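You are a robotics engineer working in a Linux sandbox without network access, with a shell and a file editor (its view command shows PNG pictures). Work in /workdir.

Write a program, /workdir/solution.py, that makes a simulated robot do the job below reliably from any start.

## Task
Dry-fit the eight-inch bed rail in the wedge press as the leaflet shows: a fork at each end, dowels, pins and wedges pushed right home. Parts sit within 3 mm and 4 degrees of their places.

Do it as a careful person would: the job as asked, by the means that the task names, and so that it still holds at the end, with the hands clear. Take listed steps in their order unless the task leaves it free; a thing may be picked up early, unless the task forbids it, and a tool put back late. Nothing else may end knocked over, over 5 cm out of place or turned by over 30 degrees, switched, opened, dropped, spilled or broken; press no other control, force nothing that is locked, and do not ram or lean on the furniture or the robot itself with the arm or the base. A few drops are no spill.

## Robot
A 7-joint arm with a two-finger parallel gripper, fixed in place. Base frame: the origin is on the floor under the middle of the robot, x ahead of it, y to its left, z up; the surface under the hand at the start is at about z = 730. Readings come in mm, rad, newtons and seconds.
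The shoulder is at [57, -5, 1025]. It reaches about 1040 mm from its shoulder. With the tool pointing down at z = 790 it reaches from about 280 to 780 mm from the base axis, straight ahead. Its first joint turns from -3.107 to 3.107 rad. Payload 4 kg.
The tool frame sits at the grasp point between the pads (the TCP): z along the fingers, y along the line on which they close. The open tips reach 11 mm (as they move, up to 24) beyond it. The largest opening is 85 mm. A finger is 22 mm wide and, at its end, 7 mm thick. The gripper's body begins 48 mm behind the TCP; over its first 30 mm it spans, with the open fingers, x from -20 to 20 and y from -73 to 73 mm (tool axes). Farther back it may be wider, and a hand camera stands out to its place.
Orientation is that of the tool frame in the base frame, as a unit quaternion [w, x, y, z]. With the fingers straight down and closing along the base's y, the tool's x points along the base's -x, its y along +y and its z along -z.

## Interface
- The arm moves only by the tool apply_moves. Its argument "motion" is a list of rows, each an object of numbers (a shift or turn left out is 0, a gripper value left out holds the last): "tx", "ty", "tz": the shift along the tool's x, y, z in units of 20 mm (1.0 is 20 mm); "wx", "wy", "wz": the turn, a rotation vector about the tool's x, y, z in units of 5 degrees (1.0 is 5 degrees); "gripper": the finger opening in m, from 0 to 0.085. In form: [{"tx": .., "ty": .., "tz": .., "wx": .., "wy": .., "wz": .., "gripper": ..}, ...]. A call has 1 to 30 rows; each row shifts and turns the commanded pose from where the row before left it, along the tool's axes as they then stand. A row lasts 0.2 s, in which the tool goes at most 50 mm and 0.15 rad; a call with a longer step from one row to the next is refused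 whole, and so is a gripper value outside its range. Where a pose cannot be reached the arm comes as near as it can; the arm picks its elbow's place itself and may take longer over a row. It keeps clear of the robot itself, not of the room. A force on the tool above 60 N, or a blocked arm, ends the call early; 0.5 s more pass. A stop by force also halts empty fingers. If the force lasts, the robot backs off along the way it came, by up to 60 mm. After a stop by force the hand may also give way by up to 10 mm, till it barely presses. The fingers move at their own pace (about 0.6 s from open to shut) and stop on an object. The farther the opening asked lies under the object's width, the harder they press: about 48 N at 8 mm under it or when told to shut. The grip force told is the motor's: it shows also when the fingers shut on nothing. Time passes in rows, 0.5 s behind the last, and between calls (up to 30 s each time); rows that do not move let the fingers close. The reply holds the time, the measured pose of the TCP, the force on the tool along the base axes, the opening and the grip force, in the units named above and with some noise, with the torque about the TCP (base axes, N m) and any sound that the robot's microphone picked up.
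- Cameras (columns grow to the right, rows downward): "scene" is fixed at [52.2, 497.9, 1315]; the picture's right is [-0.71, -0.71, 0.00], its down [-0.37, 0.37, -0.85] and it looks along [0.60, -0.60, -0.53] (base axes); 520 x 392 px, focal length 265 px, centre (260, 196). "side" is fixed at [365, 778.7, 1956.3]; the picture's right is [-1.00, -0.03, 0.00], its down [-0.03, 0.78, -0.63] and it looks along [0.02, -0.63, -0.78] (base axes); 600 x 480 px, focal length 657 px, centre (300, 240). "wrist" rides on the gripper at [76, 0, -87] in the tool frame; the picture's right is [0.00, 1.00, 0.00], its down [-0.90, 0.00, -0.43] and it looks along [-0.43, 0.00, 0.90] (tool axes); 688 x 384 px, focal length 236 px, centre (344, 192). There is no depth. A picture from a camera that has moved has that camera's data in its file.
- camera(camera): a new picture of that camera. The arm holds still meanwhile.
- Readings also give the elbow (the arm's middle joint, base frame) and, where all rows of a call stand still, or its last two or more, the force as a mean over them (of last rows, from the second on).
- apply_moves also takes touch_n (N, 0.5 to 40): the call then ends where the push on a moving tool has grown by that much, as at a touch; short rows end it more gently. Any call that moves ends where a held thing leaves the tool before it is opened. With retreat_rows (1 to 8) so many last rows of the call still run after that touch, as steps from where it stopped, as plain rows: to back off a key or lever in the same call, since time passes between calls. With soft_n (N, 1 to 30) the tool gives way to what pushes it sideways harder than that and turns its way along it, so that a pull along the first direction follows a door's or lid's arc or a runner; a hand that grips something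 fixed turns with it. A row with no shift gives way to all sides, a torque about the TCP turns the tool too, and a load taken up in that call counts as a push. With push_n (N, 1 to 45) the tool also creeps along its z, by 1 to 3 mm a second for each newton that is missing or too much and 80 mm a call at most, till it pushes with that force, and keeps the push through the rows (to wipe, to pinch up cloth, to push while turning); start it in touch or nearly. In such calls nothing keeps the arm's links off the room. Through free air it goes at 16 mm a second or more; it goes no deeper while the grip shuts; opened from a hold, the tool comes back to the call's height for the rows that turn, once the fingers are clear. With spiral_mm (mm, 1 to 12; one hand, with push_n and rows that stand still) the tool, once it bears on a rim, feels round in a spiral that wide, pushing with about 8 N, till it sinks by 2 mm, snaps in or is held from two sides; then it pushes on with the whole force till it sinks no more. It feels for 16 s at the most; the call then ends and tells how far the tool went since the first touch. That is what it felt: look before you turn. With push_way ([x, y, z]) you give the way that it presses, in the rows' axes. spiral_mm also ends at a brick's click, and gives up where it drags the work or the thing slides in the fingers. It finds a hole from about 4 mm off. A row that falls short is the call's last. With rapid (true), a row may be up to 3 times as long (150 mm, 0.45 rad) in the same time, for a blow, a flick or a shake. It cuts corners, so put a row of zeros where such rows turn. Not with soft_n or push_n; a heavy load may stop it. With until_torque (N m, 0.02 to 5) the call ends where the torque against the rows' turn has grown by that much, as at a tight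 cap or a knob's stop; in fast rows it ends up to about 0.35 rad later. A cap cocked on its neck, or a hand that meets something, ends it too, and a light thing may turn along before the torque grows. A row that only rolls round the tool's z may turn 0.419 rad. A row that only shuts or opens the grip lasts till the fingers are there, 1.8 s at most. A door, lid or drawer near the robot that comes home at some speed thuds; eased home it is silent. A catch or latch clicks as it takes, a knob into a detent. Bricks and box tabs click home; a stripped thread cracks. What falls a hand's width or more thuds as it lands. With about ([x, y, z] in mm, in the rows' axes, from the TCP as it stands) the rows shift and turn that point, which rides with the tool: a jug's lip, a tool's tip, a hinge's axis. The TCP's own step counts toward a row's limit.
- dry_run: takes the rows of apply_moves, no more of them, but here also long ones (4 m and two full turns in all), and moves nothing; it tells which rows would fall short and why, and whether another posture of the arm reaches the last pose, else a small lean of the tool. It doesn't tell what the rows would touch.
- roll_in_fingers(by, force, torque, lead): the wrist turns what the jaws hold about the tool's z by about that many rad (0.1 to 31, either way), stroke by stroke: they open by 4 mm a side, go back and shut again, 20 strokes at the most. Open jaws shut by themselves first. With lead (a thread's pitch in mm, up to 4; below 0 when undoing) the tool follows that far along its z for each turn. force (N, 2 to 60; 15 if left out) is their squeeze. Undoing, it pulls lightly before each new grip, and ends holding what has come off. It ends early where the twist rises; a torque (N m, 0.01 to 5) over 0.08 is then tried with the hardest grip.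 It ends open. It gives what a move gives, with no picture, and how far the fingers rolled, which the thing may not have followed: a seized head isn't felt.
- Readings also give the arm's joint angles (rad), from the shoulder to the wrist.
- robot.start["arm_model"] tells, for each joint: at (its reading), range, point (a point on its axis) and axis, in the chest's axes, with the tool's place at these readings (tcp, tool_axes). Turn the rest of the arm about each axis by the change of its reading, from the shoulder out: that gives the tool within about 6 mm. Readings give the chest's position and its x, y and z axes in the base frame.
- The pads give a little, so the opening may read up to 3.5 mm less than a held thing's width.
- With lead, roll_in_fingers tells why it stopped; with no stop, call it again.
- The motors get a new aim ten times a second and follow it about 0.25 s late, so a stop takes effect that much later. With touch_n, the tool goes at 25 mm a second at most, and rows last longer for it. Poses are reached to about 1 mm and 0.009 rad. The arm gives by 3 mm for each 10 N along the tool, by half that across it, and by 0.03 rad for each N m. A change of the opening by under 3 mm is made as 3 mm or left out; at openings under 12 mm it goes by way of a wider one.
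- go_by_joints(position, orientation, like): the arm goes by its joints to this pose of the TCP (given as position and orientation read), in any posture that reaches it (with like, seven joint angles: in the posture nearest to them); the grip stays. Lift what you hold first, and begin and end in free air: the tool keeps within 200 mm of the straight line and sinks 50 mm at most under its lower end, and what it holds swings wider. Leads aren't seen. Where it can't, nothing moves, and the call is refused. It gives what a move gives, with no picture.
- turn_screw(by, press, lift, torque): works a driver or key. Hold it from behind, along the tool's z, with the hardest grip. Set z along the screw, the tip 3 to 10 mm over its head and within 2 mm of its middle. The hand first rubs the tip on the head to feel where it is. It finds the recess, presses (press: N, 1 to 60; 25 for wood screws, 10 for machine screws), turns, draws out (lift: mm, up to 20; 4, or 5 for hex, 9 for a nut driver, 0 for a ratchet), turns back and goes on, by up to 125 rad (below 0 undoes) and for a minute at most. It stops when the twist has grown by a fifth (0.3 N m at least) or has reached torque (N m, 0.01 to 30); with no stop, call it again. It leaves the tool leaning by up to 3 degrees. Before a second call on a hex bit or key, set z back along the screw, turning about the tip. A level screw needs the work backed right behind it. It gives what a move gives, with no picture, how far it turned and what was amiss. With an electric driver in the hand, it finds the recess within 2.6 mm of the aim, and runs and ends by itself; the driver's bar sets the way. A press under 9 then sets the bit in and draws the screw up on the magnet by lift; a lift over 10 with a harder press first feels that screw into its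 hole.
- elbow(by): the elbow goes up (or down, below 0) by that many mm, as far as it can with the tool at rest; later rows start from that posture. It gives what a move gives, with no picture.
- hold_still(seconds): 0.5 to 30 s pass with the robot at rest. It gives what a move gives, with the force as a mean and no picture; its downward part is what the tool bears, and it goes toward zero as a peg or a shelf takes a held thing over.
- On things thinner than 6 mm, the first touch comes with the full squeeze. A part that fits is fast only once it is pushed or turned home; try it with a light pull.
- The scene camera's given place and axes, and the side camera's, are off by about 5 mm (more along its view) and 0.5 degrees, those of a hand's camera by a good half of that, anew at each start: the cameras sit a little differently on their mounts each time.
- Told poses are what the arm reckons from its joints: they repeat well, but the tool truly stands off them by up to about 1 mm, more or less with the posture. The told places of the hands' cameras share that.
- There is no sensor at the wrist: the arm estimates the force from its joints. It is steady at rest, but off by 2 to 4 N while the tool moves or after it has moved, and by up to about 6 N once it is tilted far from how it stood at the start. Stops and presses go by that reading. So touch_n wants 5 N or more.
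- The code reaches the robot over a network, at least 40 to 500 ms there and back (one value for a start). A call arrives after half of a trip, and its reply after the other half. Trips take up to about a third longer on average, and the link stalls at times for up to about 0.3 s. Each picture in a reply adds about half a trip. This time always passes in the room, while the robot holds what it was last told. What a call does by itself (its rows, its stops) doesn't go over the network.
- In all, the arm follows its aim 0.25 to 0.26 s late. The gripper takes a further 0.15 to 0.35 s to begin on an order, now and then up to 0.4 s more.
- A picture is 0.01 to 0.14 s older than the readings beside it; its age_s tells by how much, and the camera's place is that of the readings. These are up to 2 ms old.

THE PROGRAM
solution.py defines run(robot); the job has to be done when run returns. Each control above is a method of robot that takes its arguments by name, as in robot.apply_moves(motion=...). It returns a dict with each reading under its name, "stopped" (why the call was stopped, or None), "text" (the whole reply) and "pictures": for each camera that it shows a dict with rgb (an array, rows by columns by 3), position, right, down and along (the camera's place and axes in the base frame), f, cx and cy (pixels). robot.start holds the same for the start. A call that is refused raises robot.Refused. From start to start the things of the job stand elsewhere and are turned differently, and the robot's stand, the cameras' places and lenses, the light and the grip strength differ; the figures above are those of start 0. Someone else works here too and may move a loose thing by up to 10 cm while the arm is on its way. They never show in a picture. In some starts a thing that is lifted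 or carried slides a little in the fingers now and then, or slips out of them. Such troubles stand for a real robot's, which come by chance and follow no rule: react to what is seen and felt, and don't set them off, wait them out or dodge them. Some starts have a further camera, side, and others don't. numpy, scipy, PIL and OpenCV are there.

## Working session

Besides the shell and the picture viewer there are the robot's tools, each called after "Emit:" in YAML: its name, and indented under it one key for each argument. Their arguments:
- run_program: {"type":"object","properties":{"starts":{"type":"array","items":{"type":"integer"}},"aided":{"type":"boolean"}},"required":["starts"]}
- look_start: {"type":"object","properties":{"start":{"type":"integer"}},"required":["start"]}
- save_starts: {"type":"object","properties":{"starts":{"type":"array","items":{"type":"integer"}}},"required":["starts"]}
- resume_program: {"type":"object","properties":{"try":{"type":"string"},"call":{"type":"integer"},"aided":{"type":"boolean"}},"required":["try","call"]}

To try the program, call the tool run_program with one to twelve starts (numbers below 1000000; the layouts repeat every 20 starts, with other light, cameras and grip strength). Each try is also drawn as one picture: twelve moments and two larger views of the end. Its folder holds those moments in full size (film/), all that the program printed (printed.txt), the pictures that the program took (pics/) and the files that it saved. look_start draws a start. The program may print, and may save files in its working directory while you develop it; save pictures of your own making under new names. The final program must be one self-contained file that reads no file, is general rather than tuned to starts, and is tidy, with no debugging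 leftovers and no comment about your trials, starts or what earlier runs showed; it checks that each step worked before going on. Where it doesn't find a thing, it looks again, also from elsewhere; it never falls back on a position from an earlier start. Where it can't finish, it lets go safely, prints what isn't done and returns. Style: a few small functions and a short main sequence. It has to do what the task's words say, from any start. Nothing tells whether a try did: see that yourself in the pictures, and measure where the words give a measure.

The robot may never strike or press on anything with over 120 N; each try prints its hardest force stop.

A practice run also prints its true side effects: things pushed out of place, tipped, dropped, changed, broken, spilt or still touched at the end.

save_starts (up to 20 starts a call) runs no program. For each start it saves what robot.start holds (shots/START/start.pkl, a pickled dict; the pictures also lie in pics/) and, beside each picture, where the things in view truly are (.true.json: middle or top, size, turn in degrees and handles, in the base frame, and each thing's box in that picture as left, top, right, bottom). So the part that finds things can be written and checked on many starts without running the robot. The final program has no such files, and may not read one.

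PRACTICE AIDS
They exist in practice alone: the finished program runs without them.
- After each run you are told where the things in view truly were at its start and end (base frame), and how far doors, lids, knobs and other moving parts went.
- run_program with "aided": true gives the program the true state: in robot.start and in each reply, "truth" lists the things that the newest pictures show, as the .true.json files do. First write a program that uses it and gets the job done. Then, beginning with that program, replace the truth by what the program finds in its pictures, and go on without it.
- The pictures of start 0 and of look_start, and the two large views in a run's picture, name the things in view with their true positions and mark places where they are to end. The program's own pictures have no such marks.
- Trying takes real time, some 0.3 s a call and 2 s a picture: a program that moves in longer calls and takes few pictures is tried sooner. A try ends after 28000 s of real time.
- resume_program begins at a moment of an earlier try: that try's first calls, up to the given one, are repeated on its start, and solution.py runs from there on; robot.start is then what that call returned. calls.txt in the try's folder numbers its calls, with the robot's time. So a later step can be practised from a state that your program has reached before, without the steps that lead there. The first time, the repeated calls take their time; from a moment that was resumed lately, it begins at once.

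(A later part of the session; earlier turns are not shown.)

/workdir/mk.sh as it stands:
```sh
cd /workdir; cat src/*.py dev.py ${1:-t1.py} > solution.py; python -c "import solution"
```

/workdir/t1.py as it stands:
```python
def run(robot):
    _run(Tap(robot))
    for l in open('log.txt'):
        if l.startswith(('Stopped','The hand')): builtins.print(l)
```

Emit:
run_program:
  starts: [412,413,414,415,416,417,418,419,420,421,422,423]
  aided: true

```text
start 412: the program ran to its end; ended at 1049 s after 634 calls; force stops 0; side effects: none; picture: runs/042_start412/film.png
truly, at the start (base frame, mm): wide cherry board middle [701.0, -70.0, 805.0], turned -45.0 degrees; narrow cherry board middle [587.0, -400.0, 765.0], turned -127.0 degrees; shouldered batten middle [331.0, -194.0, 741.0], turned -135.0 degrees; walnut fork middle [138.0, -610.0, 782.0], turned -142.0 degrees; steel pin middle [249.0, -522.0, 755.0], turned -135.0 degrees; red wedge middle [418.0, -246.0, 740.0], turned 54.0 degrees; walnut fork middle [189.0, -656.0, 782.0], turned -133.0 degrees; steel pin middle [211.0, -560.0, 755.0], turned -135.0 degrees; red wedge middle [316.0, -334.0, 740.0], turned 24.0 degrees; fluted dowel middle [143.0, -420.0, 756.0], turned -135.0 degrees; fluted dowel middle [174.0, -451.0, 756.0], turned -135.0 degrees; fluted dowel middle [143.0, -482.0, 756.0], turned -135.0 degrees; fluted dowel middle [112.0, -513.0, 756.0], turned -135.0 degrees
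truly, at the end (base frame, mm): wide cherry board middle [462.0, -340.0, 815.0], turned 45.0 degrees; narrow cherry board middle [462.0, -340.0, 916.0], turned -135.0 degrees; shouldered batten middle [462.0, -340.0, 976.0], turned -135.0 degrees; walnut fork middle [552.0, -250.0, 913.0], turned 45.0 degrees; steel pin middle [579.0, -214.0, 1003.0], turned -135.0 degrees; red wedge middle [581.0, -223.0, 997.0], turned 45.0 degrees; walnut fork middle [370.0, -432.0, 913.0], turned -135.0 degrees; steel pin middle [334.0, -458.0, 1003.0], turned -135.0 degrees; red wedge middle [342.0, -460.0, 997.0], turned -135.0 degrees; fluted dowel middle [377.0, -425.0, 881.0], turned 15.0 degrees; fluted dowel middle [547.0, -255.0, 881.0], turned -105.0 degrees; fluted dowel middle [513.0, -289.0, 881.0], turned 165.0 degrees; fluted dowel middle [445.0, -357.0, 881.0], turned -45.0 degrees; rail leaflet middle [278.0, -766.0, 863.0], turned -135.0 degrees
Trying again: the dowel is not where it was.

start 413: the program ran to its end; ended at 1110 s after 743 calls; force stops 0; side effects: none; picture: runs/042_start413/film.png
truly, at the start (base frame, mm): wide cherry board middle [445.0, 296.0, 805.0], turned 0.0 degrees; narrow cherry board middle [445.0, 224.0, 773.0], turned 0.0 degrees; shouldered batten middle [304.0, -29.0, 741.0], turned -88.0 degrees; walnut fork middle [433.0, -501.0, 782.0], turned -107.0 degrees; steel pin middle [445.0, -344.0, 755.0], turned -90.0 degrees; red wedge middle [369.0, -131.0, 740.0], turned -74.0 degrees; walnut fork middle [498.0, -449.0, 782.0], turned -14.0 degrees; steel pin middle [445.0, -397.0, 755.0], turned -90.0 degrees; red wedge middle [379.0, -242.0, 740.0], turned 66.0 degrees; fluted dowel middle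 [298.0, -346.0, 756.0], turned -90.0 degrees; fluted dowel middle [298.0, -390.0, 756.0], turned -90.0 degrees; fluted dowel middle [298.0, -434.0, 756.0], turned -90.0 degrees; fluted dowel middle [342.0, -346.0, 756.0], turned -90.0 degrees; fluted dowel middle [342.0, -390.0, 756.0], turned -90.0 degrees; fluted dowel middle [342.0, -434.0, 756.0], turned -90.0 degrees
truly, at the end (base frame, mm): wide cherry board middle [467.0, -65.0, 815.0], turned -90.0 degrees; narrow cherry board middle [467.0, -65.0, 916.0], turned -90.0 degrees; shouldered batten middle [467.0, -65.0, 976.0], turned -90.0 degrees; walnut fork middle [467.0, -194.0, 913.0], turned -90.0 degrees; steel pin middle [461.0, 108.0, 1003.0], turned -90.0 degrees; red wedge middle [468.0, 103.0, 997.0], turned 90.0 degrees; walnut fork middle [467.0, 63.0, 913.0], turned 90.0 degrees; steel pin middle [460.0, -238.0, 1003.0], turned -90.0 degrees; red wedge middle [468.0, -233.0, 997.0], turned -90.0 degrees; fluted dowel middle [467.0, -185.0, 881.0], turned 60.0 degrees; fluted dowel middle [467.0, -137.0, 881.0], turned -70.0 degrees; fluted dowel middle [467.0, -89.0, 881.0], turned -90.0 degrees; fluted dowel middle [467.0, 55.0, 881.0], turned -60.0 degrees; fluted dowel middle [467.0, 7.0, 881.0], turned -150.0 degrees; fluted dowel middle [467.0, -41.0, 881.0], turned -49.0 degrees; rail leaflet middle [646.0, -496.0, 863.0], turned -90.0 degrees

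start 414: the program ran to its end; ended at 1001 s after 618 calls; force stops 0; side effects: none; picture: runs/042_start414/film.png
truly, at the start (base frame, mm): wide cherry board middle [395.0, 346.0, 805.0], turned 0.0 degrees; narrow cherry board middle [395.0, 274.0, 773.0], turned 0.0 degrees; shouldered batten middle [255.0, -39.0, 741.0], turned -90.0 degrees; walnut fork middle [355.0, -417.0, 782.0], turned -69.0 degrees; steel pin middle [395.0, -293.0, 755.0], turned -90.0 degrees; red wedge middle [315.0, 76.0, 740.0], turned 80.0 degrees; walnut fork middle [444.0, -406.0, 782.0], turned -78.0 degrees; steel pin middle [395.0, -347.0, 755.0], turned -90.0 degrees; red wedge middle [314.0, -55.0, 740.0], turned 81.0 degrees; fluted dowel middle [248.0, -296.0, 756.0], turned -90.0 degrees; fluted dowel middle [248.0, -340.0, 756.0], turned -90.0 degrees; fluted dowel middle [248.0, -384.0, 756.0], turned -90.0 degrees; fluted dowel middle [292.0, -296.0, 756.0], turned -90.0 degrees; fluted dowel middle [292.0, -340.0, 756.0], turned -90.0 degrees; fluted dowel middle [292.0, -384.0, 756.0], turned -90.0 degrees
truly, at the end (base frame, mm): wide cherry board middle [417.0, -14.0, 815.0], turned -90.0 degrees; narrow cherry board middle [417.0, -14.0, 916.0], turned -90.0 degrees; shouldered batten middle [284.0, -40.0, 746.0], turned -90.0 degrees; walnut fork middle [417.0, 113.0, 913.0], turned 90.0 degrees; steel pin middle [395.0, -293.0, 755.0], turned -90.0 degrees; red wedge middle [547.0, 15.0, 740.0], turned -90.0 degrees; walnut fork middle [417.0, -144.0, 913.0], turned -90.0 degrees; steel pin middle [395.0, -347.0, 755.0], turned -90.0 degrees; red wedge middle [315.0, -55.0, 740.0], turned 80.0 degrees; fluted dowel middle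 [417.0, -134.0, 881.0], turned 61.0 degrees; fluted dowel middle [417.0, -86.0, 881.0], turned 151.0 degrees; fluted dowel middle [417.0, -38.0, 881.0], turned -90.0 degrees; fluted dowel middle [417.0, 106.0, 881.0], turned -31.0 degrees; fluted dowel middle [417.0, 58.0, 881.0], turned 161.0 degrees; fluted dowel middle [417.0, 10.0, 881.0], turned 0.0 degrees
Trying again: the arm was stopped on its way: stopped in row 1: the held thing left the tool; the commanded pose is now the measured one.
Stopped: the batten can't be gripped. Not fitted: batten, pin, pin, wedge, wedge.

start 415: the program ran to its end; ended at 966 s after 674 calls; force stops 0; side effects: none; picture: runs/042_start415/film.png
truly, at the start (base frame, mm): wide cherry board middle [395.0, 296.0, 805.0], turned 0.0 degrees; narrow cherry board middle [395.0, 224.0, 773.0], turned 0.0 degrees; shouldered batten middle [229.0, -53.0, 741.0], turned -87.0 degrees; walnut fork middle [380.0, -471.0, 782.0], turned -129.0 degrees; steel pin middle [395.0, -344.0, 755.0], turned -90.0 degrees; red wedge middle [317.0, -19.0, 740.0], turned -55.0 degrees; walnut fork middle [451.0, -497.0, 782.0], turned -101.0 degrees; steel pin middle [395.0, -397.0, 755.0], turned -90.0 degrees; red wedge middle [313.0, -209.0, 740.0], turned 100.0 degrees; fluted dowel middle [248.0, -346.0, 756.0], turned -90.0 degrees; fluted dowel middle [248.0, -390.0, 756.0], turned -90.0 degrees; fluted dowel middle [248.0, -434.0, 756.0], turned -90.0 degrees; fluted dowel middle [292.0, -346.0, 756.0], turned -90.0 degrees; fluted dowel middle [292.0, -390.0, 756.0], turned -90.0 degrees; fluted dowel middle [292.0, -434.0, 756.0], turned -90.0 degrees
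truly, at the end (base frame, mm): wide cherry board middle [417.0, -66.0, 815.0], turned -90.0 degrees; narrow cherry board middle [417.0, -65.0, 916.0], turned -90.0 degrees; shouldered batten middle [418.0, -65.0, 976.0], turned -90.0 degrees; walnut fork middle [417.0, 63.0, 913.0], turned 90.0 degrees; steel pin middle [410.0, 108.0, 1003.0], turned -90.0 degrees; red wedge middle [417.0, -233.0, 997.0], turned -90.0 degrees; walnut fork middle [417.0, -194.0, 913.0], turned -90.0 degrees; steel pin middle [410.0, -238.0, 1003.0], turned -89.0 degrees; red wedge middle [416.0, 103.0, 997.0], turned 90.0 degrees; fluted dowel middle [417.0, -186.0, 881.0], turned 60.0 degrees; fluted dowel middle [417.0, -138.0, 881.0], turned 152.0 degrees; fluted dowel middle [417.0, -90.0, 881.0], turned -89.0 degrees; fluted dowel middle [417.0, 54.0, 881.0], turned -60.0 degrees; fluted dowel middle [417.0, 6.0, 881.0], turned -150.0 degrees; fluted dowel middle [417.0, -42.0, 881.0], turned -90.0 degrees; rail leaflet middle [595.0, -528.0, 863.0], turned -90.0 degrees

start 416: the program ran to its end; ended at 977 s after 678 calls; force stops 0; side effects: none; picture: runs/042_start416/film.png
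truly, at the start (base frame, mm): wide cherry board middle [445.0, 296.0, 805.0], turned 0.0 degrees; narrow cherry board middle [445.0, 224.0, 773.0], turned 0.0 degrees; shouldered batten middle [285.0, -69.0, 741.0], turned -93.0 degrees; walnut fork middle [423.0, -490.0, 782.0], turned -18.0 degrees; steel pin middle [445.0, -344.0, 755.0], turned -90.0 degrees; red wedge middle [353.0, -4.0, 740.0], turned -85.0 degrees; walnut fork middle [493.0, -449.0, 782.0], turned -67.0 degrees; steel pin middle [445.0, -397.0, 755.0], turned -90.0 degrees; red wedge middle [355.0, -193.0, 740.0], turned -83.0 degrees; fluted dowel middle [298.0, -346.0, 756.0], turned -90.0 degrees; fluted dowel middle [298.0, -390.0, 756.0], turned -90.0 degrees; fluted dowel middle [298.0, -434.0, 756.0], turned -90.0 degrees; fluted dowel middle [342.0, -346.0, 756.0], turned -90.0 degrees; fluted dowel middle [342.0, -390.0, 756.0], turned -90.0 degrees; fluted dowel middle [342.0, -434.0, 756.0], turned -90.0 degrees
truly, at the end (base frame, mm): wide cherry board middle [467.0, -65.0, 815.0], turned -90.0 degrees; narrow cherry board middle [467.0, -65.0, 916.0], turned -90.0 degrees; shouldered batten middle [467.0, -65.0, 976.0], turned -90.0 degrees; walnut fork middle [467.0, -194.0, 913.0], turned 90.0 degrees; steel pin middle [461.0, -238.0, 1003.0], turned 84.0 degrees; red wedge middle [468.0, 103.0, 997.0], turned 90.0 degrees; walnut fork middle [467.0, 63.0, 913.0], turned 90.0 degrees; steel pin middle [461.0, 108.0, 1003.0], turned -90.0 degrees; red wedge middle [467.0, -233.0, 997.0], turned -90.0 degrees; fluted dowel middle [467.0, -185.0, 881.0], turned 59.0 degrees; fluted dowel middle [467.0, -137.0, 881.0], turned -30.0 degrees; fluted dowel middle [467.0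, -89.0, 881.0], turned -89.0 degrees; fluted dowel middle [467.0, 55.0, 881.0], turned -60.0 degrees; fluted dowel middle [467.0, 7.0, 881.0], turned -148.0 degrees; fluted dowel middle [467.0, -41.0, 881.0], turned -89.0 degrees; rail leaflet middle [646.0, -523.0, 863.0], turned -91.0 degrees
Trying again: the fork has slid too far in the fingers.

start 417: the program ran to its end; ended at 939 s after 651 calls; force stops 0; side effects: none; picture: runs/042_start417/film.png
truly, at the start (base frame, mm): wide cherry board middle [595.0, -247.0, 805.0], turned -45.0 degrees; narrow cherry board middle [544.0, -298.0, 773.0], turned -45.0 degrees; shouldered batten middle [242.0, -391.0, 741.0], turned -131.0 degrees; walnut fork middle [-8.0, -782.0, 782.0], turned -126.0 degrees; steel pin middle [143.0, -699.0, 755.0], turned -135.0 degrees; red wedge middle [372.0, -366.0, 740.0], turned 46.0 degrees; walnut fork middle [97.0, -808.0, 782.0], turned -125.0 degrees; steel pin middle [105.0, -736.0, 755.0], turned -135.0 degrees; red wedge middle [236.0, -494.0, 740.0], turned -138.0 degrees; fluted dowel middle [37.0, -597.0, 756.0], turned -135.0 degrees; fluted dowel middle [6.0, -628.0, 756.0], turned -135.0 degrees; fluted dowel middle [-25.0, -659.0, 756.0], turned -135.0 degrees; fluted dowel middle [68.0, -628.0, 756.0], turned -135.0 degrees; fluted dowel middle [37.0, -659.0, 756.0], turned -135.0 degrees; fluted dowel middle [6.0, -690.0, 756.0], turned -135.0 degrees
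truly, at the end (base frame, mm): wide cherry board middle [355.0, -518.0, 815.0], turned -135.0 degrees; narrow cherry board middle [355.0, -518.0, 916.0], turned -135.0 degrees; shouldered batten middle [355.0, -518.0, 976.0], turned -135.0 degrees; walnut fork middle [446.0, -427.0, 913.0], turned 45.0 degrees; steel pin middle [472.0, -391.0, 1003.0], turned -137.0 degrees; red wedge middle [237.0, -637.0, 997.0], turned -135.0 degrees; walnut fork middle [265.0, -607.0, 913.0], turned -135.0 degrees; steel pin middle [228.0, -635.0, 1003.0], turned 45.0 degrees; red wedge middle [474.0, -399.0, 997.0], turned 45.0 degrees; fluted dowel middle [270.0, -603.0, 881.0], turned 15.0 degrees; fluted dowel middle [304.0, -569.0, 881.0], turned -76.0 degrees; fluted dowel middle [338.0, -535.0, 881.0], turned -135.0 degrees; fluted dowel middle [440.0, -433.0, 881.0], turned -104.0 degrees; fluted dowel middle [406.0, -467.0, 881.0], turned 164.0 degrees; fluted dowel middle [372.0, -501.0, 881.0], turned -134.0 degrees

start 418: the program ran to its end; ended at 906 s after 582 calls; force stops 0; side effects: none; picture: runs/042_start418/film.png
truly, at the start (base frame, mm): wide cherry board middle [495.0, 296.0, 805.0], turned 0.0 degrees; narrow cherry board middle [604.0, 88.0, 765.0], turned -72.0 degrees; shouldered batten middle [355.0, -47.0, 741.0], turned -91.0 degrees; walnut fork middle [400.0, -501.0, 782.0], turned -77.0 degrees; steel pin middle [495.0, -344.0, 755.0], turned -90.0 degrees; red wedge middle [416.0, 52.0, 740.0], turned 97.0 degrees; walnut fork middle [470.0, -485.0, 782.0], turned -86.0 degrees; steel pin middle [495.0, -397.0, 755.0], turned -90.0 degrees; red wedge middle [410.0, -161.0, 740.0], turned -84.0 degrees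; fluted dowel middle [348.0, -346.0, 756.0], turned -90.0 degrees; fluted dowel middle [348.0, -390.0, 756.0], turned -90.0 degrees; fluted dowel middle [348.0, -434.0, 756.0], turned -90.0 degrees; fluted dowel middle [392.0, -346.0, 756.0], turned -90.0 degrees; fluted dowel middle [392.0, -390.0, 756.0], turned -90.0 degrees; fluted dowel middle [392.0, -434.0, 756.0], turned -90.0 degrees
truly, at the end (base frame, mm): wide cherry board middle [517.0, -65.0, 815.0], turned -90.0 degrees; narrow cherry board middle [517.0, -65.0, 916.0], turned -90.0 degrees; shouldered batten middle [517.0, -66.0, 976.0], turned -90.0 degrees; walnut fork middle [517.0, -193.0, 913.0], turned -90.0 degrees; steel pin middle [511.0, -238.0, 1003.0], turned -90.0 degrees; red wedge middle [518.0, -233.0, 997.0], turned -90.0 degrees; walnut fork middle [517.0, 64.0, 913.0], turned 90.0 degrees; steel pin middle [511.0, 107.0, 1003.0], turned -90.0 degrees; red wedge middle [517.0, 103.0, 997.0], turned 90.0 degrees; fluted dowel middle [517.0, -185.0, 881.0], turned 60.0 degrees; fluted dowel middle [517.0, -137.0, 881.0], turned -31.0 degrees; fluted dowel middle [517.0, -89.0, 881.0], turned -89.0 degrees; fluted dowel middle [517.0, 55.0, 881.0], turned -60.0 degrees; fluted dowel middle [517.0, 7.0, 881.0], turned -151.0 degrees; fluted dowel middle [517.0, -41.0, 881.0], turned -90.0 degrees; rail leaflet middle [689.0, -495.0, 863.0], turned -90.0 degrees

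start 419: the program ran to its end; ended at 931 s after 679 calls; force stops 2, the hardest at 60 N; side effects: none; picture: runs/042_start419/film.png
truly, at the start (base frame, mm): wide cherry board middle [701.0, -70.0, 805.0], turned -45.0 degrees; narrow cherry board middle [650.0, -121.0, 773.0], turned -45.0 degrees; shouldered batten middle [331.0, -217.0, 741.0], turned -134.0 degrees; walnut fork middle [110.0, -619.0, 782.0], turned -142.0 degrees; steel pin middle [249.0, -522.0, 755.0], turned -135.0 degrees; red wedge middle [417.0, -233.0, 740.0], turned -158.0 degrees; walnut fork middle [209.0, -621.0, 782.0], turned -135.0 degrees; steel pin middle [211.0, -560.0, 755.0], turned -135.0 degrees; red wedge middle [282.0, -377.0, 740.0], turned -93.0 degrees; fluted dowel middle [143.0, -420.0, 756.0], turned -135.0 degrees; fluted dowel middle [112.0, -451.0, 756.0], turned -135.0 degrees; fluted dowel middle [81.0, -482.0, 756.0], turned -135.0 degrees; fluted dowel middle [174.0, -451.0, 756.0], turned -135.0 degrees; fluted dowel middle [143.0, -482.0, 756.0], turned -135.0 degrees; fluted dowel middle [112.0, -513.0, 756.0], turned -135.0 degrees
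truly, at the end (base frame, mm): wide cherry board middle [462.0, -340.0, 815.0], turned 45.0 degrees; narrow cherry board middle [462.0, -340.0, 916.0], turned 45.0 degrees; shouldered batten middle [461.0, -340.0, 976.0], turned -135.0 degrees; walnut fork middle [552.0, -249.0, 913.0], turned 45.0 degrees; steel pin middle [579.0, -214.0, 1003.0], turned -135.0 degrees; red wedge middle [581.0, -223.0, 997.0], turned 45.0 degrees; walnut fork middle [370.0, -432.0, 913.0], turned -135.0 degrees; steel pin middle [335.0, -458.0, 1003.0], turned -135.0 degrees; red wedge middle [342.0, -459.0, 997.0], turned -135.0 degrees; fluted dowel middle [377.0, -425.0, 881.0], turned 15.0 degrees; fluted dowel middle [411.0, -391.0, 881.0], turned -76.0 degrees; fluted dowel middle [479.0, -323.0, 881.0], turned -47.0 degrees; fluted dowel middle [547.0, -255.0, 881.0], turned -106.0 degrees; fluted dowel middle [513.0, -289.0, 881.0], turned 126.0 degrees; fluted dowel middle [445.0, -357.0, 881.0], turned -46.0 degrees; rail leaflet middle [293.0, -757.0, 863.0], turned -136.0 degrees

start 420: the program ran to its end; ended at 945 s after 650 calls; force stops 0; side effects: none; picture: runs/042_start420/film.png
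truly, at the start (base frame, mm): wide cherry board middle [445.0, 296.0, 805.0], turned 0.0 degrees; narrow cherry board middle [445.0, 224.0, 773.0], turned 0.0 degrees; shouldered batten middle [268.0, -85.0, 741.0], turned -90.0 degrees; walnut fork middle [396.0, -468.0, 782.0], turned 128.0 degrees; steel pin middle [445.0, -343.0, 755.0], turned -90.0 degrees; red wedge middle [371.0, -20.0, 740.0], turned 98.0 degrees; walnut fork middle [484.0, -497.0, 782.0], turned -67.0 degrees; steel pin middle [445.0, -397.0, 755.0], turned -90.0 degrees; red wedge middle [361.0, -191.0, 740.0], turned -109.0 degrees; fluted dowel middle [298.0, -346.0, 756.0], turned -90.0 degrees; fluted dowel middle [298.0, -390.0, 756.0], turned -90.0 degrees; fluted dowel middle [298.0, -434.0, 756.0], turned -90.0 degrees; fluted dowel middle [342.0, -346.0, 756.0], turned -90.0 degrees; fluted dowel middle [342.0, -390.0, 756.0], turned -90.0 degrees; fluted dowel middle [342.0, -434.0, 756.0], turned -90.0 degrees
truly, at the end (base frame, mm): wide cherry board middle [467.0, -65.0, 815.0], turned -90.0 degrees; narrow cherry board middle [467.0, -65.0, 916.0], turned -90.0 degrees; shouldered batten middle [466.0, -65.0, 976.0], turned -90.0 degrees; walnut fork middle [468.0, 63.0, 913.0], turned -90.0 degrees; steel pin middle [460.0, -238.0, 1003.0], turned -90.0 degrees; red wedge middle [466.0, -233.0, 997.0], turned -90.0 degrees; walnut fork middle [467.0, -194.0, 913.0], turned -90.0 degrees; steel pin middle [461.0, 108.0, 1003.0], turned -90.0 degrees; red wedge middle [468.0, 103.0, 997.0], turned 90.0 degrees; fluted dowel middle [467.0, -185.0, 881.0], turned 61.0 degrees; fluted dowel middle [467.0, -137.0, 881.0], turned -71.0 degrees; fluted dowel middle [467.0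, -89.0, 881.0], turned -136.0 degrees; fluted dowel middle [467.0, 55.0, 881.0], turned -60.0 degrees; fluted dowel middle [467.0, 7.0, 881.0], turned -151.0 degrees; fluted dowel middle [467.0, -41.0, 881.0], turned 180.0 degrees; rail leaflet middle [641.0, -476.0, 863.0], turned -91.0 degrees
Trying again: the wedge is not where it was.

start 421: the program ran to its end; ended at 946 s after 662 calls; force stops 2, the hardest at 60 N; side effects: none; picture: runs/042_start421/film.png
truly, at the start (base frame, mm): wide cherry board middle [595.0, -35.0, 805.0], turned -45.0 degrees; narrow cherry board middle [550.0, -210.0, 765.0], turned -94.0 degrees; shouldered batten middle [288.0, -117.0, 741.0], turned 54.0 degrees; walnut fork middle [40.0, -556.0, 782.0], turned -158.0 degrees; steel pin middle [143.0, -487.0, 755.0], turned -135.0 degrees; red wedge middle [347.0, -179.0, 740.0], turned 53.0 degrees; walnut fork middle [108.0, -610.0, 782.0], turned -133.0 degrees; steel pin middle [105.0, -524.0, 755.0], turned -135.0 degrees; red wedge middle [266.0, -278.0, 740.0], turned 47.0 degrees; fluted dowel middle [37.0, -385.0, 756.0], turned -135.0 degrees; fluted dowel middle [68.0, -416.0, 756.0], turned -135.0 degrees; fluted dowel middle [37.0, -447.0, 756.0], turned -135.0 degrees
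truly, at the end (base frame, mm): wide cherry board middle [354.0, -306.0, 815.0], turned -135.0 degrees; narrow cherry board middle [354.0, -306.0, 916.0], turned 45.0 degrees; shouldered batten middle [354.0, -306.0, 976.0], turned -135.0 degrees; walnut fork middle [263.0, -397.0, 913.0], turned -135.0 degrees; steel pin middle [473.0, -179.0, 1003.0], turned -135.0 degrees; red wedge middle [475.0, -187.0, 997.0], turned 45.0 degrees; walnut fork middle [445.0, -215.0, 913.0], turned 45.0 degrees; steel pin middle [228.0, -423.0, 1003.0], turned -133.0 degrees; red wedge middle [236.0, -424.0, 997.0], turned -135.0 degrees; rail leaflet middle [191.0, -723.0, 863.0], turned -136.0 degrees

start 422: the program ran to its end; ended at 901 s after 597 calls; force stops 0; side effects: none; picture: runs/042_start422/film.png
truly, at the start (base frame, mm): wide cherry board middle [701.0, -70.0, 805.0], turned -45.0 degrees; narrow cherry board middle [650.0, -121.0, 773.0], turned -45.0 degrees; shouldered batten middle [349.0, -193.0, 741.0], turned -135.0 degrees; walnut fork middle [106.0, -602.0, 782.0], turned -115.0 degrees; steel pin middle [249.0, -522.0, 755.0], turned -135.0 degrees; red wedge middle [463.0, -169.0, 740.0], turned 25.0 degrees; walnut fork middle [176.0, -664.0, 782.0], turned -133.0 degrees; steel pin middle [211.0, -560.0, 755.0], turned -135.0 degrees; red wedge middle [277.0, -351.0, 740.0], turned -140.0 degrees; fluted dowel middle [143.0, -420.0, 756.0], turned -135.0 degrees; fluted dowel middle [112.0, -451.0, 756.0], turned -135.0 degrees; fluted dowel middle [81.0, -482.0, 756.0], turned -135.0 degrees; fluted dowel middle [174.0, -451.0, 756.0], turned -135.0 degrees; fluted dowel middle [143.0, -482.0, 756.0], turned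 -135.0 degrees; fluted dowel middle [112.0, -513.0, 756.0], turned -135.0 degrees
truly, at the end (base frame, mm): wide cherry board middle [462.0, -340.0, 815.0], turned 45.0 degrees; narrow cherry board middle [462.0, -340.0, 916.0], turned 45.0 degrees; shouldered batten middle [462.0, -341.0, 976.0], turned -135.0 degrees; walnut fork middle [552.0, -250.0, 913.0], turned 45.0 degrees; steel pin middle [335.0, -458.0, 1003.0], turned -135.0 degrees; red wedge middle [343.0, -460.0, 997.0], turned -135.0 degrees; walnut fork middle [370.0, -432.0, 913.0], turned -135.0 degrees; steel pin middle [579.0, -214.0, 1003.0], turned -135.0 degrees; red wedge middle [580.0, -223.0, 997.0], turned 45.0 degrees; fluted dowel middle [377.0, -425.0, 881.0], turned 13.0 degrees; fluted dowel middle [411.0, -391.0, 881.0], turned -76.0 degrees; fluted dowel middle [479.0, -323.0, 881.0], turned -45.0 degrees; fluted dowel middle [547.0, -255.0, 881.0], turned -104.0 degrees; fluted dowel middle [513.0, -289.0, 881.0], turned 164.0 degrees; fluted dowel middle [445.0, -357.0, 881.0], turned -45.0 degrees; rail leaflet middle [278.0, -764.0, 863.0], turned -135.0 degrees

start 423: the program ran to its end; ended at 4116 s after 1920 calls; force stops 1, the hardest at 60 N; side effects: none; picture: runs/042_start423/film.png
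truly, at the start (base frame, mm): wide cherry board middle [630.0, -141.0, 805.0], turned -45.0 degrees; narrow cherry board middle [579.0, -192.0, 773.0], turned -45.0 degrees; shouldered batten middle [277.0, -270.0, 741.0], turned -136.0 degrees; walnut fork middle [46.0, -688.0, 782.0], turned -125.0 degrees; steel pin middle [178.0, -593.0, 755.0], turned -135.0 degrees; red wedge middle [384.0, -250.0, 740.0], turned -133.0 degrees; walnut fork middle [102.0, -740.0, 782.0], turned -138.0 degrees; steel pin middle [140.0, -630.0, 755.0], turned -135.0 degrees; red wedge middle [188.0, -504.0, 740.0], turned 114.0 degrees; fluted dowel middle [72.0, -491.0, 756.0], turned -135.0 degrees; fluted dowel middle [41.0, -522.0, 756.0], turned -135.0 degrees; fluted dowel middle [10.0, -553.0, 756.0], turned -135.0 degrees; fluted dowel middle [103.0, -522.0, 756.0], turned -135.0 degrees; fluted dowel middle [72.0, -553.0, 756.0], turned -135.0 degrees; fluted dowel middle [41.0, -584.0, 756.0], turned -135.0 degrees
truly, at the end (base frame, mm): wide cherry board middle [391.0, -411.0, 815.0], turned -135.0 degrees; narrow cherry board middle [579.0, -192.0, 773.0], turned -45.0 degrees; shouldered batten middle [277.0, -270.0, 741.0], turned -136.0 degrees; walnut fork middle [46.0, -688.0, 782.0], turned -125.0 degrees; steel pin middle [178.0, -593.0, 755.0], turned -135.0 degrees; red wedge middle [384.0, -250.0, 740.0], turned -133.0 degrees; walnut fork middle [102.0, -740.0, 782.0], turned -138.0 degrees; steel pin middle [140.0, -630.0, 755.0], turned -135.0 degrees; red wedge middle [188.0, -504.0, 740.0], turned 114.0 degrees; fluted dowel middle [200.0, -620.0, 735.0], turned -44.0 degrees; fluted dowel middle [476.0, -326.0, 881.0], turned 165.0 degrees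; fluted dowel middle [442.0, -360.0, 881.0], turned -135.0 degrees; fluted dowel middle [306.0, -496.0, 881.0], turned 75.0 degrees; fluted dowel middle [340.0, -462.0, 881.0], turned -15.0 degrees; fluted dowel middle [374.0, -428.0, 881.0], turned -135.0 degrees
Trying again: the arm was stopped on its way: stopped in row 8: the held thing left the tool; the commanded pose is now the measured one.
Trying again: the dowel is not where it was.
Trying again: the dowel is not where it was.
Stopped: the dowel can't be gripped. Not fitted: dowel, narrow board, fork, fork, batten, pin, pin, wedge, wedge.
```

```bash
cd /workdir; sh ls.sh 042
```

```text
sh: ls.sh: No such file or directory
```

```bash
cd /workdir; sh mk.sh t1.py; grep -c "log.txt" solution.py; cat > ls.sh <<'E'
# one summary a run: ls.sh NNN
for d in runs/$1_*; do echo "#### $d"; grep -E "^==|DROP|GAVE|PARK|TROUBLE|find truth|Stopped|SLID|Error" $d/log.txt | sed 's/  */ /g; s/array//g; s/; the commanded pose is now the measured one//; s/the arm was stopped on its way: stopped in//' | awk '/^==/{k=$2; next}{print "["k"]" $0}' | cut -c1-170; done
E
```

```text
2
```

Emit:
run_program:
  starts: [414,423,412,420]
  aided: true

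```text
start 414: the program ran to its end; ended at 874 s after 522 calls; force stops 0; side effects: none; picture: runs/043_start414/film.png
truly, at the start (base frame, mm): wide cherry board middle [395.0, 346.0, 805.0], turned 0.0 degrees; narrow cherry board middle [395.0, 274.0, 773.0], turned 0.0 degrees; shouldered batten middle [255.0, -39.0, 741.0], turned -90.0 degrees; walnut fork middle [355.0, -417.0, 782.0], turned -69.0 degrees; steel pin middle [395.0, -293.0, 755.0], turned -90.0 degrees; red wedge middle [315.0, 76.0, 740.0], turned 80.0 degrees; walnut fork middle [444.0, -406.0, 782.0], turned -78.0 degrees; steel pin middle [395.0, -347.0, 755.0], turned -90.0 degrees; red wedge middle [314.0, -55.0, 740.0], turned 81.0 degrees; fluted dowel middle [248.0, -296.0, 756.0], turned -90.0 degrees; fluted dowel middle [248.0, -340.0, 756.0], turned -90.0 degrees; fluted dowel middle [248.0, -384.0, 756.0], turned -90.0 degrees; fluted dowel middle [292.0, -296.0, 756.0], turned -90.0 degrees; fluted dowel middle [292.0, -340.0, 756.0], turned -90.0 degrees; fluted dowel middle [292.0, -384.0, 756.0], turned -90.0 degrees
truly, at the end (base frame, mm): wide cherry board middle [391.0, 236.0, 786.0], turned 0.0 degrees; narrow cherry board middle [395.0, 276.0, 774.0], turned 0.0 degrees; shouldered batten middle [255.0, -39.0, 741.0], turned -90.0 degrees; walnut fork middle [355.0, -417.0, 782.0], turned -69.0 degrees; steel pin middle [395.0, -293.0, 755.0], turned -90.0 degrees; red wedge middle [315.0, 76.0, 740.0], turned 80.0 degrees; walnut fork middle [444.0, -406.0, 782.0], turned -78.0 degrees; steel pin middle [395.0, -347.0, 755.0], turned -90.0 degrees; red wedge middle [314.0, -55.0, 740.0], turned 81.0 degrees; fluted dowel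 middle [248.0, -296.0, 756.0], turned -90.0 degrees; fluted dowel middle [248.0, -340.0, 756.0], turned -90.0 degrees; fluted dowel middle [248.0, -384.0, 756.0], turned -90.0 degrees; fluted dowel middle [292.0, -296.0, 756.0], turned -90.0 degrees; fluted dowel middle [292.0, -340.0, 756.0], turned -90.0 degrees; fluted dowel middle [292.0, -384.0, 756.0], turned -90.0 degrees; rail leaflet middle [591.0, -435.0, 863.0], turned -91.0 degrees
Stopped: the wide board is not found. Not fitted: wide board, dowel, dowel, dowel, dowel, dowel, dowel, narrow board, fork, fork, batten, pin, pin, wedge, wedge.

start 423: the program ran to its end; ended at 1061 s after 680 calls; force stops 0; side effects: none; picture: runs/043_start423/film.png
truly, at the start (base frame, mm): wide cherry board middle [630.0, -141.0, 805.0], turned -45.0 degrees; narrow cherry board middle [579.0, -192.0, 773.0], turned -45.0 degrees; shouldered batten middle [277.0, -270.0, 741.0], turned -136.0 degrees; walnut fork middle [46.0, -688.0, 782.0], turned -125.0 degrees; steel pin middle [178.0, -593.0, 755.0], turned -135.0 degrees; red wedge middle [384.0, -250.0, 740.0], turned -133.0 degrees; walnut fork middle [102.0, -740.0, 782.0], turned -138.0 degrees; steel pin middle [140.0, -630.0, 755.0], turned -135.0 degrees; red wedge middle [188.0, -504.0, 740.0], turned 114.0 degrees; fluted dowel middle [72.0, -491.0, 756.0], turned -135.0 degrees; fluted dowel middle [41.0, -522.0, 756.0], turned -135.0 degrees; fluted dowel middle [10.0, -553.0, 756.0], turned -135.0 degrees; fluted dowel middle [103.0, -522.0, 756.0], turned -135.0 degrees; fluted dowel middle [72.0, -553.0, 756.0], turned -135.0 degrees; fluted dowel middle [41.0, -584.0, 756.0], turned -135.0 degrees
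truly, at the end (base frame, mm): wide cherry board middle [391.0, -411.0, 815.0], turned -135.0 degrees; narrow cherry board middle [391.0, -411.0, 916.0], turned -135.0 degrees; shouldered batten middle [391.0, -411.0, 976.0], turned -135.0 degrees; walnut fork middle [480.0, -322.0, 913.0], turned 45.0 degrees; steel pin middle [508.0, -285.0, 1003.0], turned -135.0 degrees; red wedge middle [509.0, -293.0, 997.0], turned 45.0 degrees; walnut fork middle [299.0, -503.0, 913.0], turned -135.0 degrees; steel pin middle [264.0, -529.0, 1003.0], turned 45.0 degrees; red wedge middle [272.0, -530.0, 997.0], turned -135.0 degrees; fluted dowel middle [306.0, -496.0, 883.0], turned 13.0 degrees; fluted dowel middle [340.0, -462.0, 881.0], turned -99.0 degrees; fluted dowel middle [374.0, -428.0, 881.0], turned -134.0 degrees; fluted dowel middle [476.0, -326.0, 881.0], turned -104.0 degrees; fluted dowel middle [442.0, -360.0, 881.0], turned 116.0 degrees; fluted dowel middle [408.0, -394.0, 881.0], turned -89.0 degrees; rail leaflet middle [251.0, -790.0, 863.0], turned -135.0 degrees

start 412: the program ran to its end; ended at 989 s after 585 calls; force stops 0; side effects: none; picture: runs/043_start412/film.png
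truly, at the start (base frame, mm): wide cherry board middle [701.0, -70.0, 805.0], turned -45.0 degrees; narrow cherry board middle [587.0, -400.0, 765.0], turned -127.0 degrees; shouldered batten middle [331.0, -194.0, 741.0], turned -135.0 degrees; walnut fork middle [138.0, -610.0, 782.0], turned -142.0 degrees; steel pin middle [249.0, -522.0, 755.0], turned -135.0 degrees; red wedge middle [418.0, -246.0, 740.0], turned 54.0 degrees; walnut fork middle [189.0, -656.0, 782.0], turned -133.0 degrees; steel pin middle [211.0, -560.0, 755.0], turned -135.0 degrees; red wedge middle [316.0, -334.0, 740.0], turned 24.0 degrees; fluted dowel middle [143.0, -420.0, 756.0], turned -135.0 degrees; fluted dowel middle [174.0, -451.0, 756.0], turned -135.0 degrees; fluted dowel middle [143.0, -482.0, 756.0], turned -135.0 degrees; fluted dowel middle [112.0, -513.0, 756.0], turned -135.0 degrees
truly, at the end (base frame, mm): wide cherry board middle [462.0, -340.0, 815.0], turned 45.0 degrees; narrow cherry board middle [462.0, -340.0, 916.0], turned -135.0 degrees; shouldered batten middle [461.0, -341.0, 976.0], turned -135.0 degrees; walnut fork middle [553.0, -250.0, 913.0], turned 45.0 degrees; steel pin middle [579.0, -214.0, 1003.0], turned -135.0 degrees; red wedge middle [580.0, -223.0, 997.0], turned 45.0 degrees; walnut fork middle [370.0, -432.0, 913.0], turned -135.0 degrees; steel pin middle [334.0, -458.0, 1003.0], turned 45.0 degrees; red wedge middle [343.0, -460.0, 997.0], turned -135.0 degrees; fluted dowel middle [377.0, -425.0, 881.0], turned -17.0 degrees; fluted dowel middle [547.0, -255.0, 881.0], turned -59.0 degrees; fluted dowel middle [513.0, -289.0, 881.0], turned 164.0 degrees; fluted dowel middle [445.0, -357.0, 881.0], turned -45.0 degrees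; rail leaflet middle [278.0, -766.0, 863.0], turned -135.0 degrees

start 420: the program ran to its end; ended at 1121 s after 736 calls; force stops 0; side effects: none; picture: runs/043_start420/film.png
truly, at the start (base frame, mm): wide cherry board middle [445.0, 296.0, 805.0], turned 0.0 degrees; narrow cherry board middle [445.0, 224.0, 773.0], turned 0.0 degrees; shouldered batten middle [268.0, -85.0, 741.0], turned -90.0 degrees; walnut fork middle [396.0, -468.0, 782.0], turned 128.0 degrees; steel pin middle [445.0, -343.0, 755.0], turned -90.0 degrees; red wedge middle [371.0, -20.0, 740.0], turned 98.0 degrees; walnut fork middle [484.0, -497.0, 782.0], turned -67.0 degrees; steel pin middle [445.0, -397.0, 755.0], turned -90.0 degrees; red wedge middle [361.0, -191.0, 740.0], turned -109.0 degrees; fluted dowel middle [298.0, -346.0, 756.0], turned -90.0 degrees; fluted dowel middle [298.0, -390.0, 756.0], turned -90.0 degrees; fluted dowel middle [298.0, -434.0, 756.0], turned -90.0 degrees; fluted dowel middle [342.0, -346.0, 756.0], turned -90.0 degrees; fluted dowel middle [342.0, -390.0, 756.0], turned -90.0 degrees; fluted dowel middle [342.0, -434.0, 756.0], turned -90.0 degrees
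truly, at the end (base frame, mm): wide cherry board middle [467.0, -66.0, 815.0], turned -90.0 degrees; narrow cherry board middle [467.0, -65.0, 916.0], turned -90.0 degrees; shouldered batten middle [467.0, -66.0, 976.0], turned -90.0 degrees; walnut fork middle [467.0, 63.0, 913.0], turned -90.0 degrees; steel pin middle [461.0, 108.0, 1003.0], turned -90.0 degrees; red wedge middle [467.0, -233.0, 997.0], turned -90.0 degrees; walnut fork middle [467.0, -193.0, 913.0], turned -90.0 degrees; steel pin middle [461.0, -238.0, 1003.0], turned -90.0 degrees; red wedge middle [468.0, 103.0, 997.0], turned 90.0 degrees; fluted dowel middle [467.0, -42.0, 881.0], turned 88.0 degrees; fluted dowel middle [467.0, 54.0, 881.0], turned 179.0 degrees; fluted dowel middle [467.0, 6.0, 881.0], turned -78.0 degrees; fluted dowel middle [467.0, -186.0, 881.0], turned 121.0 degrees; fluted dowel middle [467.0, -138.0, 881.0], turned -19.0 degrees; fluted dowel middle [467.0, -90.0, 881.0], turned -180.0 degrees; rail leaflet middle [641.0, -476.0, 863.0], turned -91.0 degrees
```

```bash
cd /workdir; sh ls.sh 043; sed -n '/== 1 /,/== 3 /p' runs/043_start423/log.txt | grep -E "press|in |==|seated" | cut -c1-150
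```

```text
#### runs/043_start412
[8] SLID 384 fork 5.1
#### runs/043_start414
[0] SLID 69 wide board 3.8
[0] TROUBLE 70 the wide board met something on its way 19.7
[0] SLID 76 wide board 24.7
[0] TROUBLE 176 the wide board doesn't go in 19.7
[0] find truth [(([360., 22., 75.]), 0)]
[0] TROUBLE 263  row 6: the held thing left the tool 0.0
[0] find truth [(([251., 26., 56.]), 138)]
[0]Stopped: the wide board is not found. Not fitted: wide board, dowel, dowel, dowel, dowel, dowel, dowel, narrow board, fork, fork, batten, pin, pin, wedge, wedge.
#### runs/043_start420
[1] TROUBLE 94  row 7: the held thing left the tool 0.0
[1] find truth [(([-241., 109., 5.]), 90)]
[6] PARK dowel [ 180. -130. -0.2] [ 0. -0. 1.]
[6] find truth [(([ 180., -130., 22.]), 180)]
#### runs/043_start423
[0] SLID 66 wide board 3.0
[9] SLID 421 fork 7.8
[14] PARK wedge [-184.96 164.96 -0.07] [-0. -0. 1.]
[14] find truth [(([-169., 150., 9.]), 0)]
== 1 call 79 t=151.6 cpu=35
  in dowel [0. 0. 0.] [ 1.5  -0.22  9.73  0.21 -0.47  0.16] [ 1.9  1.2 -3.5] stopped in row 1: th
  press 9.1/-1 True [-2.58  0.66 -8.72 -0.47  0.13 -0.28] [0.13 0.92 1.31]
  press 6.7/2 True [-1.35 -0.4  -6.56  0.02 -0.06  0.02] [-1.17  1.13 -1.65]
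  press 5.4/4 True [-1.63  0.94 -5.14  0.02 -0.06  0.02] [-1.3  -0.42 -4.31]
  press 4.4/7 True [-0.55  0.52 -4.4  -0.07 -0.11  0.14] [-2.43  0.21 -6.6 ]
  press 3.8/11 True [-0.87 -0.12 -3.69 -0.28 -0.19  0.16] [ -2.74   0.99 -10.24]
  press 3.3/15 True [-1.02  0.16 -3.13 -0.36  0.02  0.18] [ -3.92   0.42 -14.07]
  press 2.8/18 True [-0.95  0.8  -2.63  0.02 -0.06  0.02] [ -4.61  -0.28 -17.19]
  press 2.2/21 True [-0.39  0.66 -2.16 -0.19 -0.14  0.05] [ -5.5   -0.64 -20.79]
== 2 call 118 t=212.6 cpu=41
  in dowel [0. 0. 0.] [-0.32 -0.85  7.3  -0.3   0.11  0.03] [-2.4 -2.2  4.2] None
  press 5.7/1 True [-1.39 -0.24 -5.58  0.04 -0.16 -0.15] [-0.01 -0.   -1.14]
  press 5.4/5 True [-1.25 -0.17 -5.31  0.48  0.28 -0.16] [-0.24  0.64 -5.53]
  press 5.3/8 True [-1.47 -0.17 -5.04 -0.21 -0.12 -0.07] [-0.28  1.91 -7.9 ]
  press 4.8/11 True [-1.34 -1.16 -4.56 -0.05 -0.09  0.38] [ -0.96   2.26 -11.23]
  press 4.0/15 True [-0.88 -0.17 -3.96  0.59 -0.3  -0.22] [ -2.23   2.33 -14.62]
  press 3.3/18 True [-0.23 -0.94 -3.41  0.29  0.45 -0.14] [ -1.74   2.97 -17.96]
  press 1.0/12 True [-0.11  0.54 -1.06 -0.43  0.14  0.07] [ -0.39   2.76 -12.11]
  press -1.9/19 True [ 0.98 -0.24  1.65  0.28 -0.33  0.19] [ -2.62   3.11 -19.07]
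  press -1.9/22 True [ 0.85 -0.52  1.69 -0.11 -0.08 -0.08] [ -2.93   3.25 -22.41]
== 3 call 161 t=278.2 cpu=48
```

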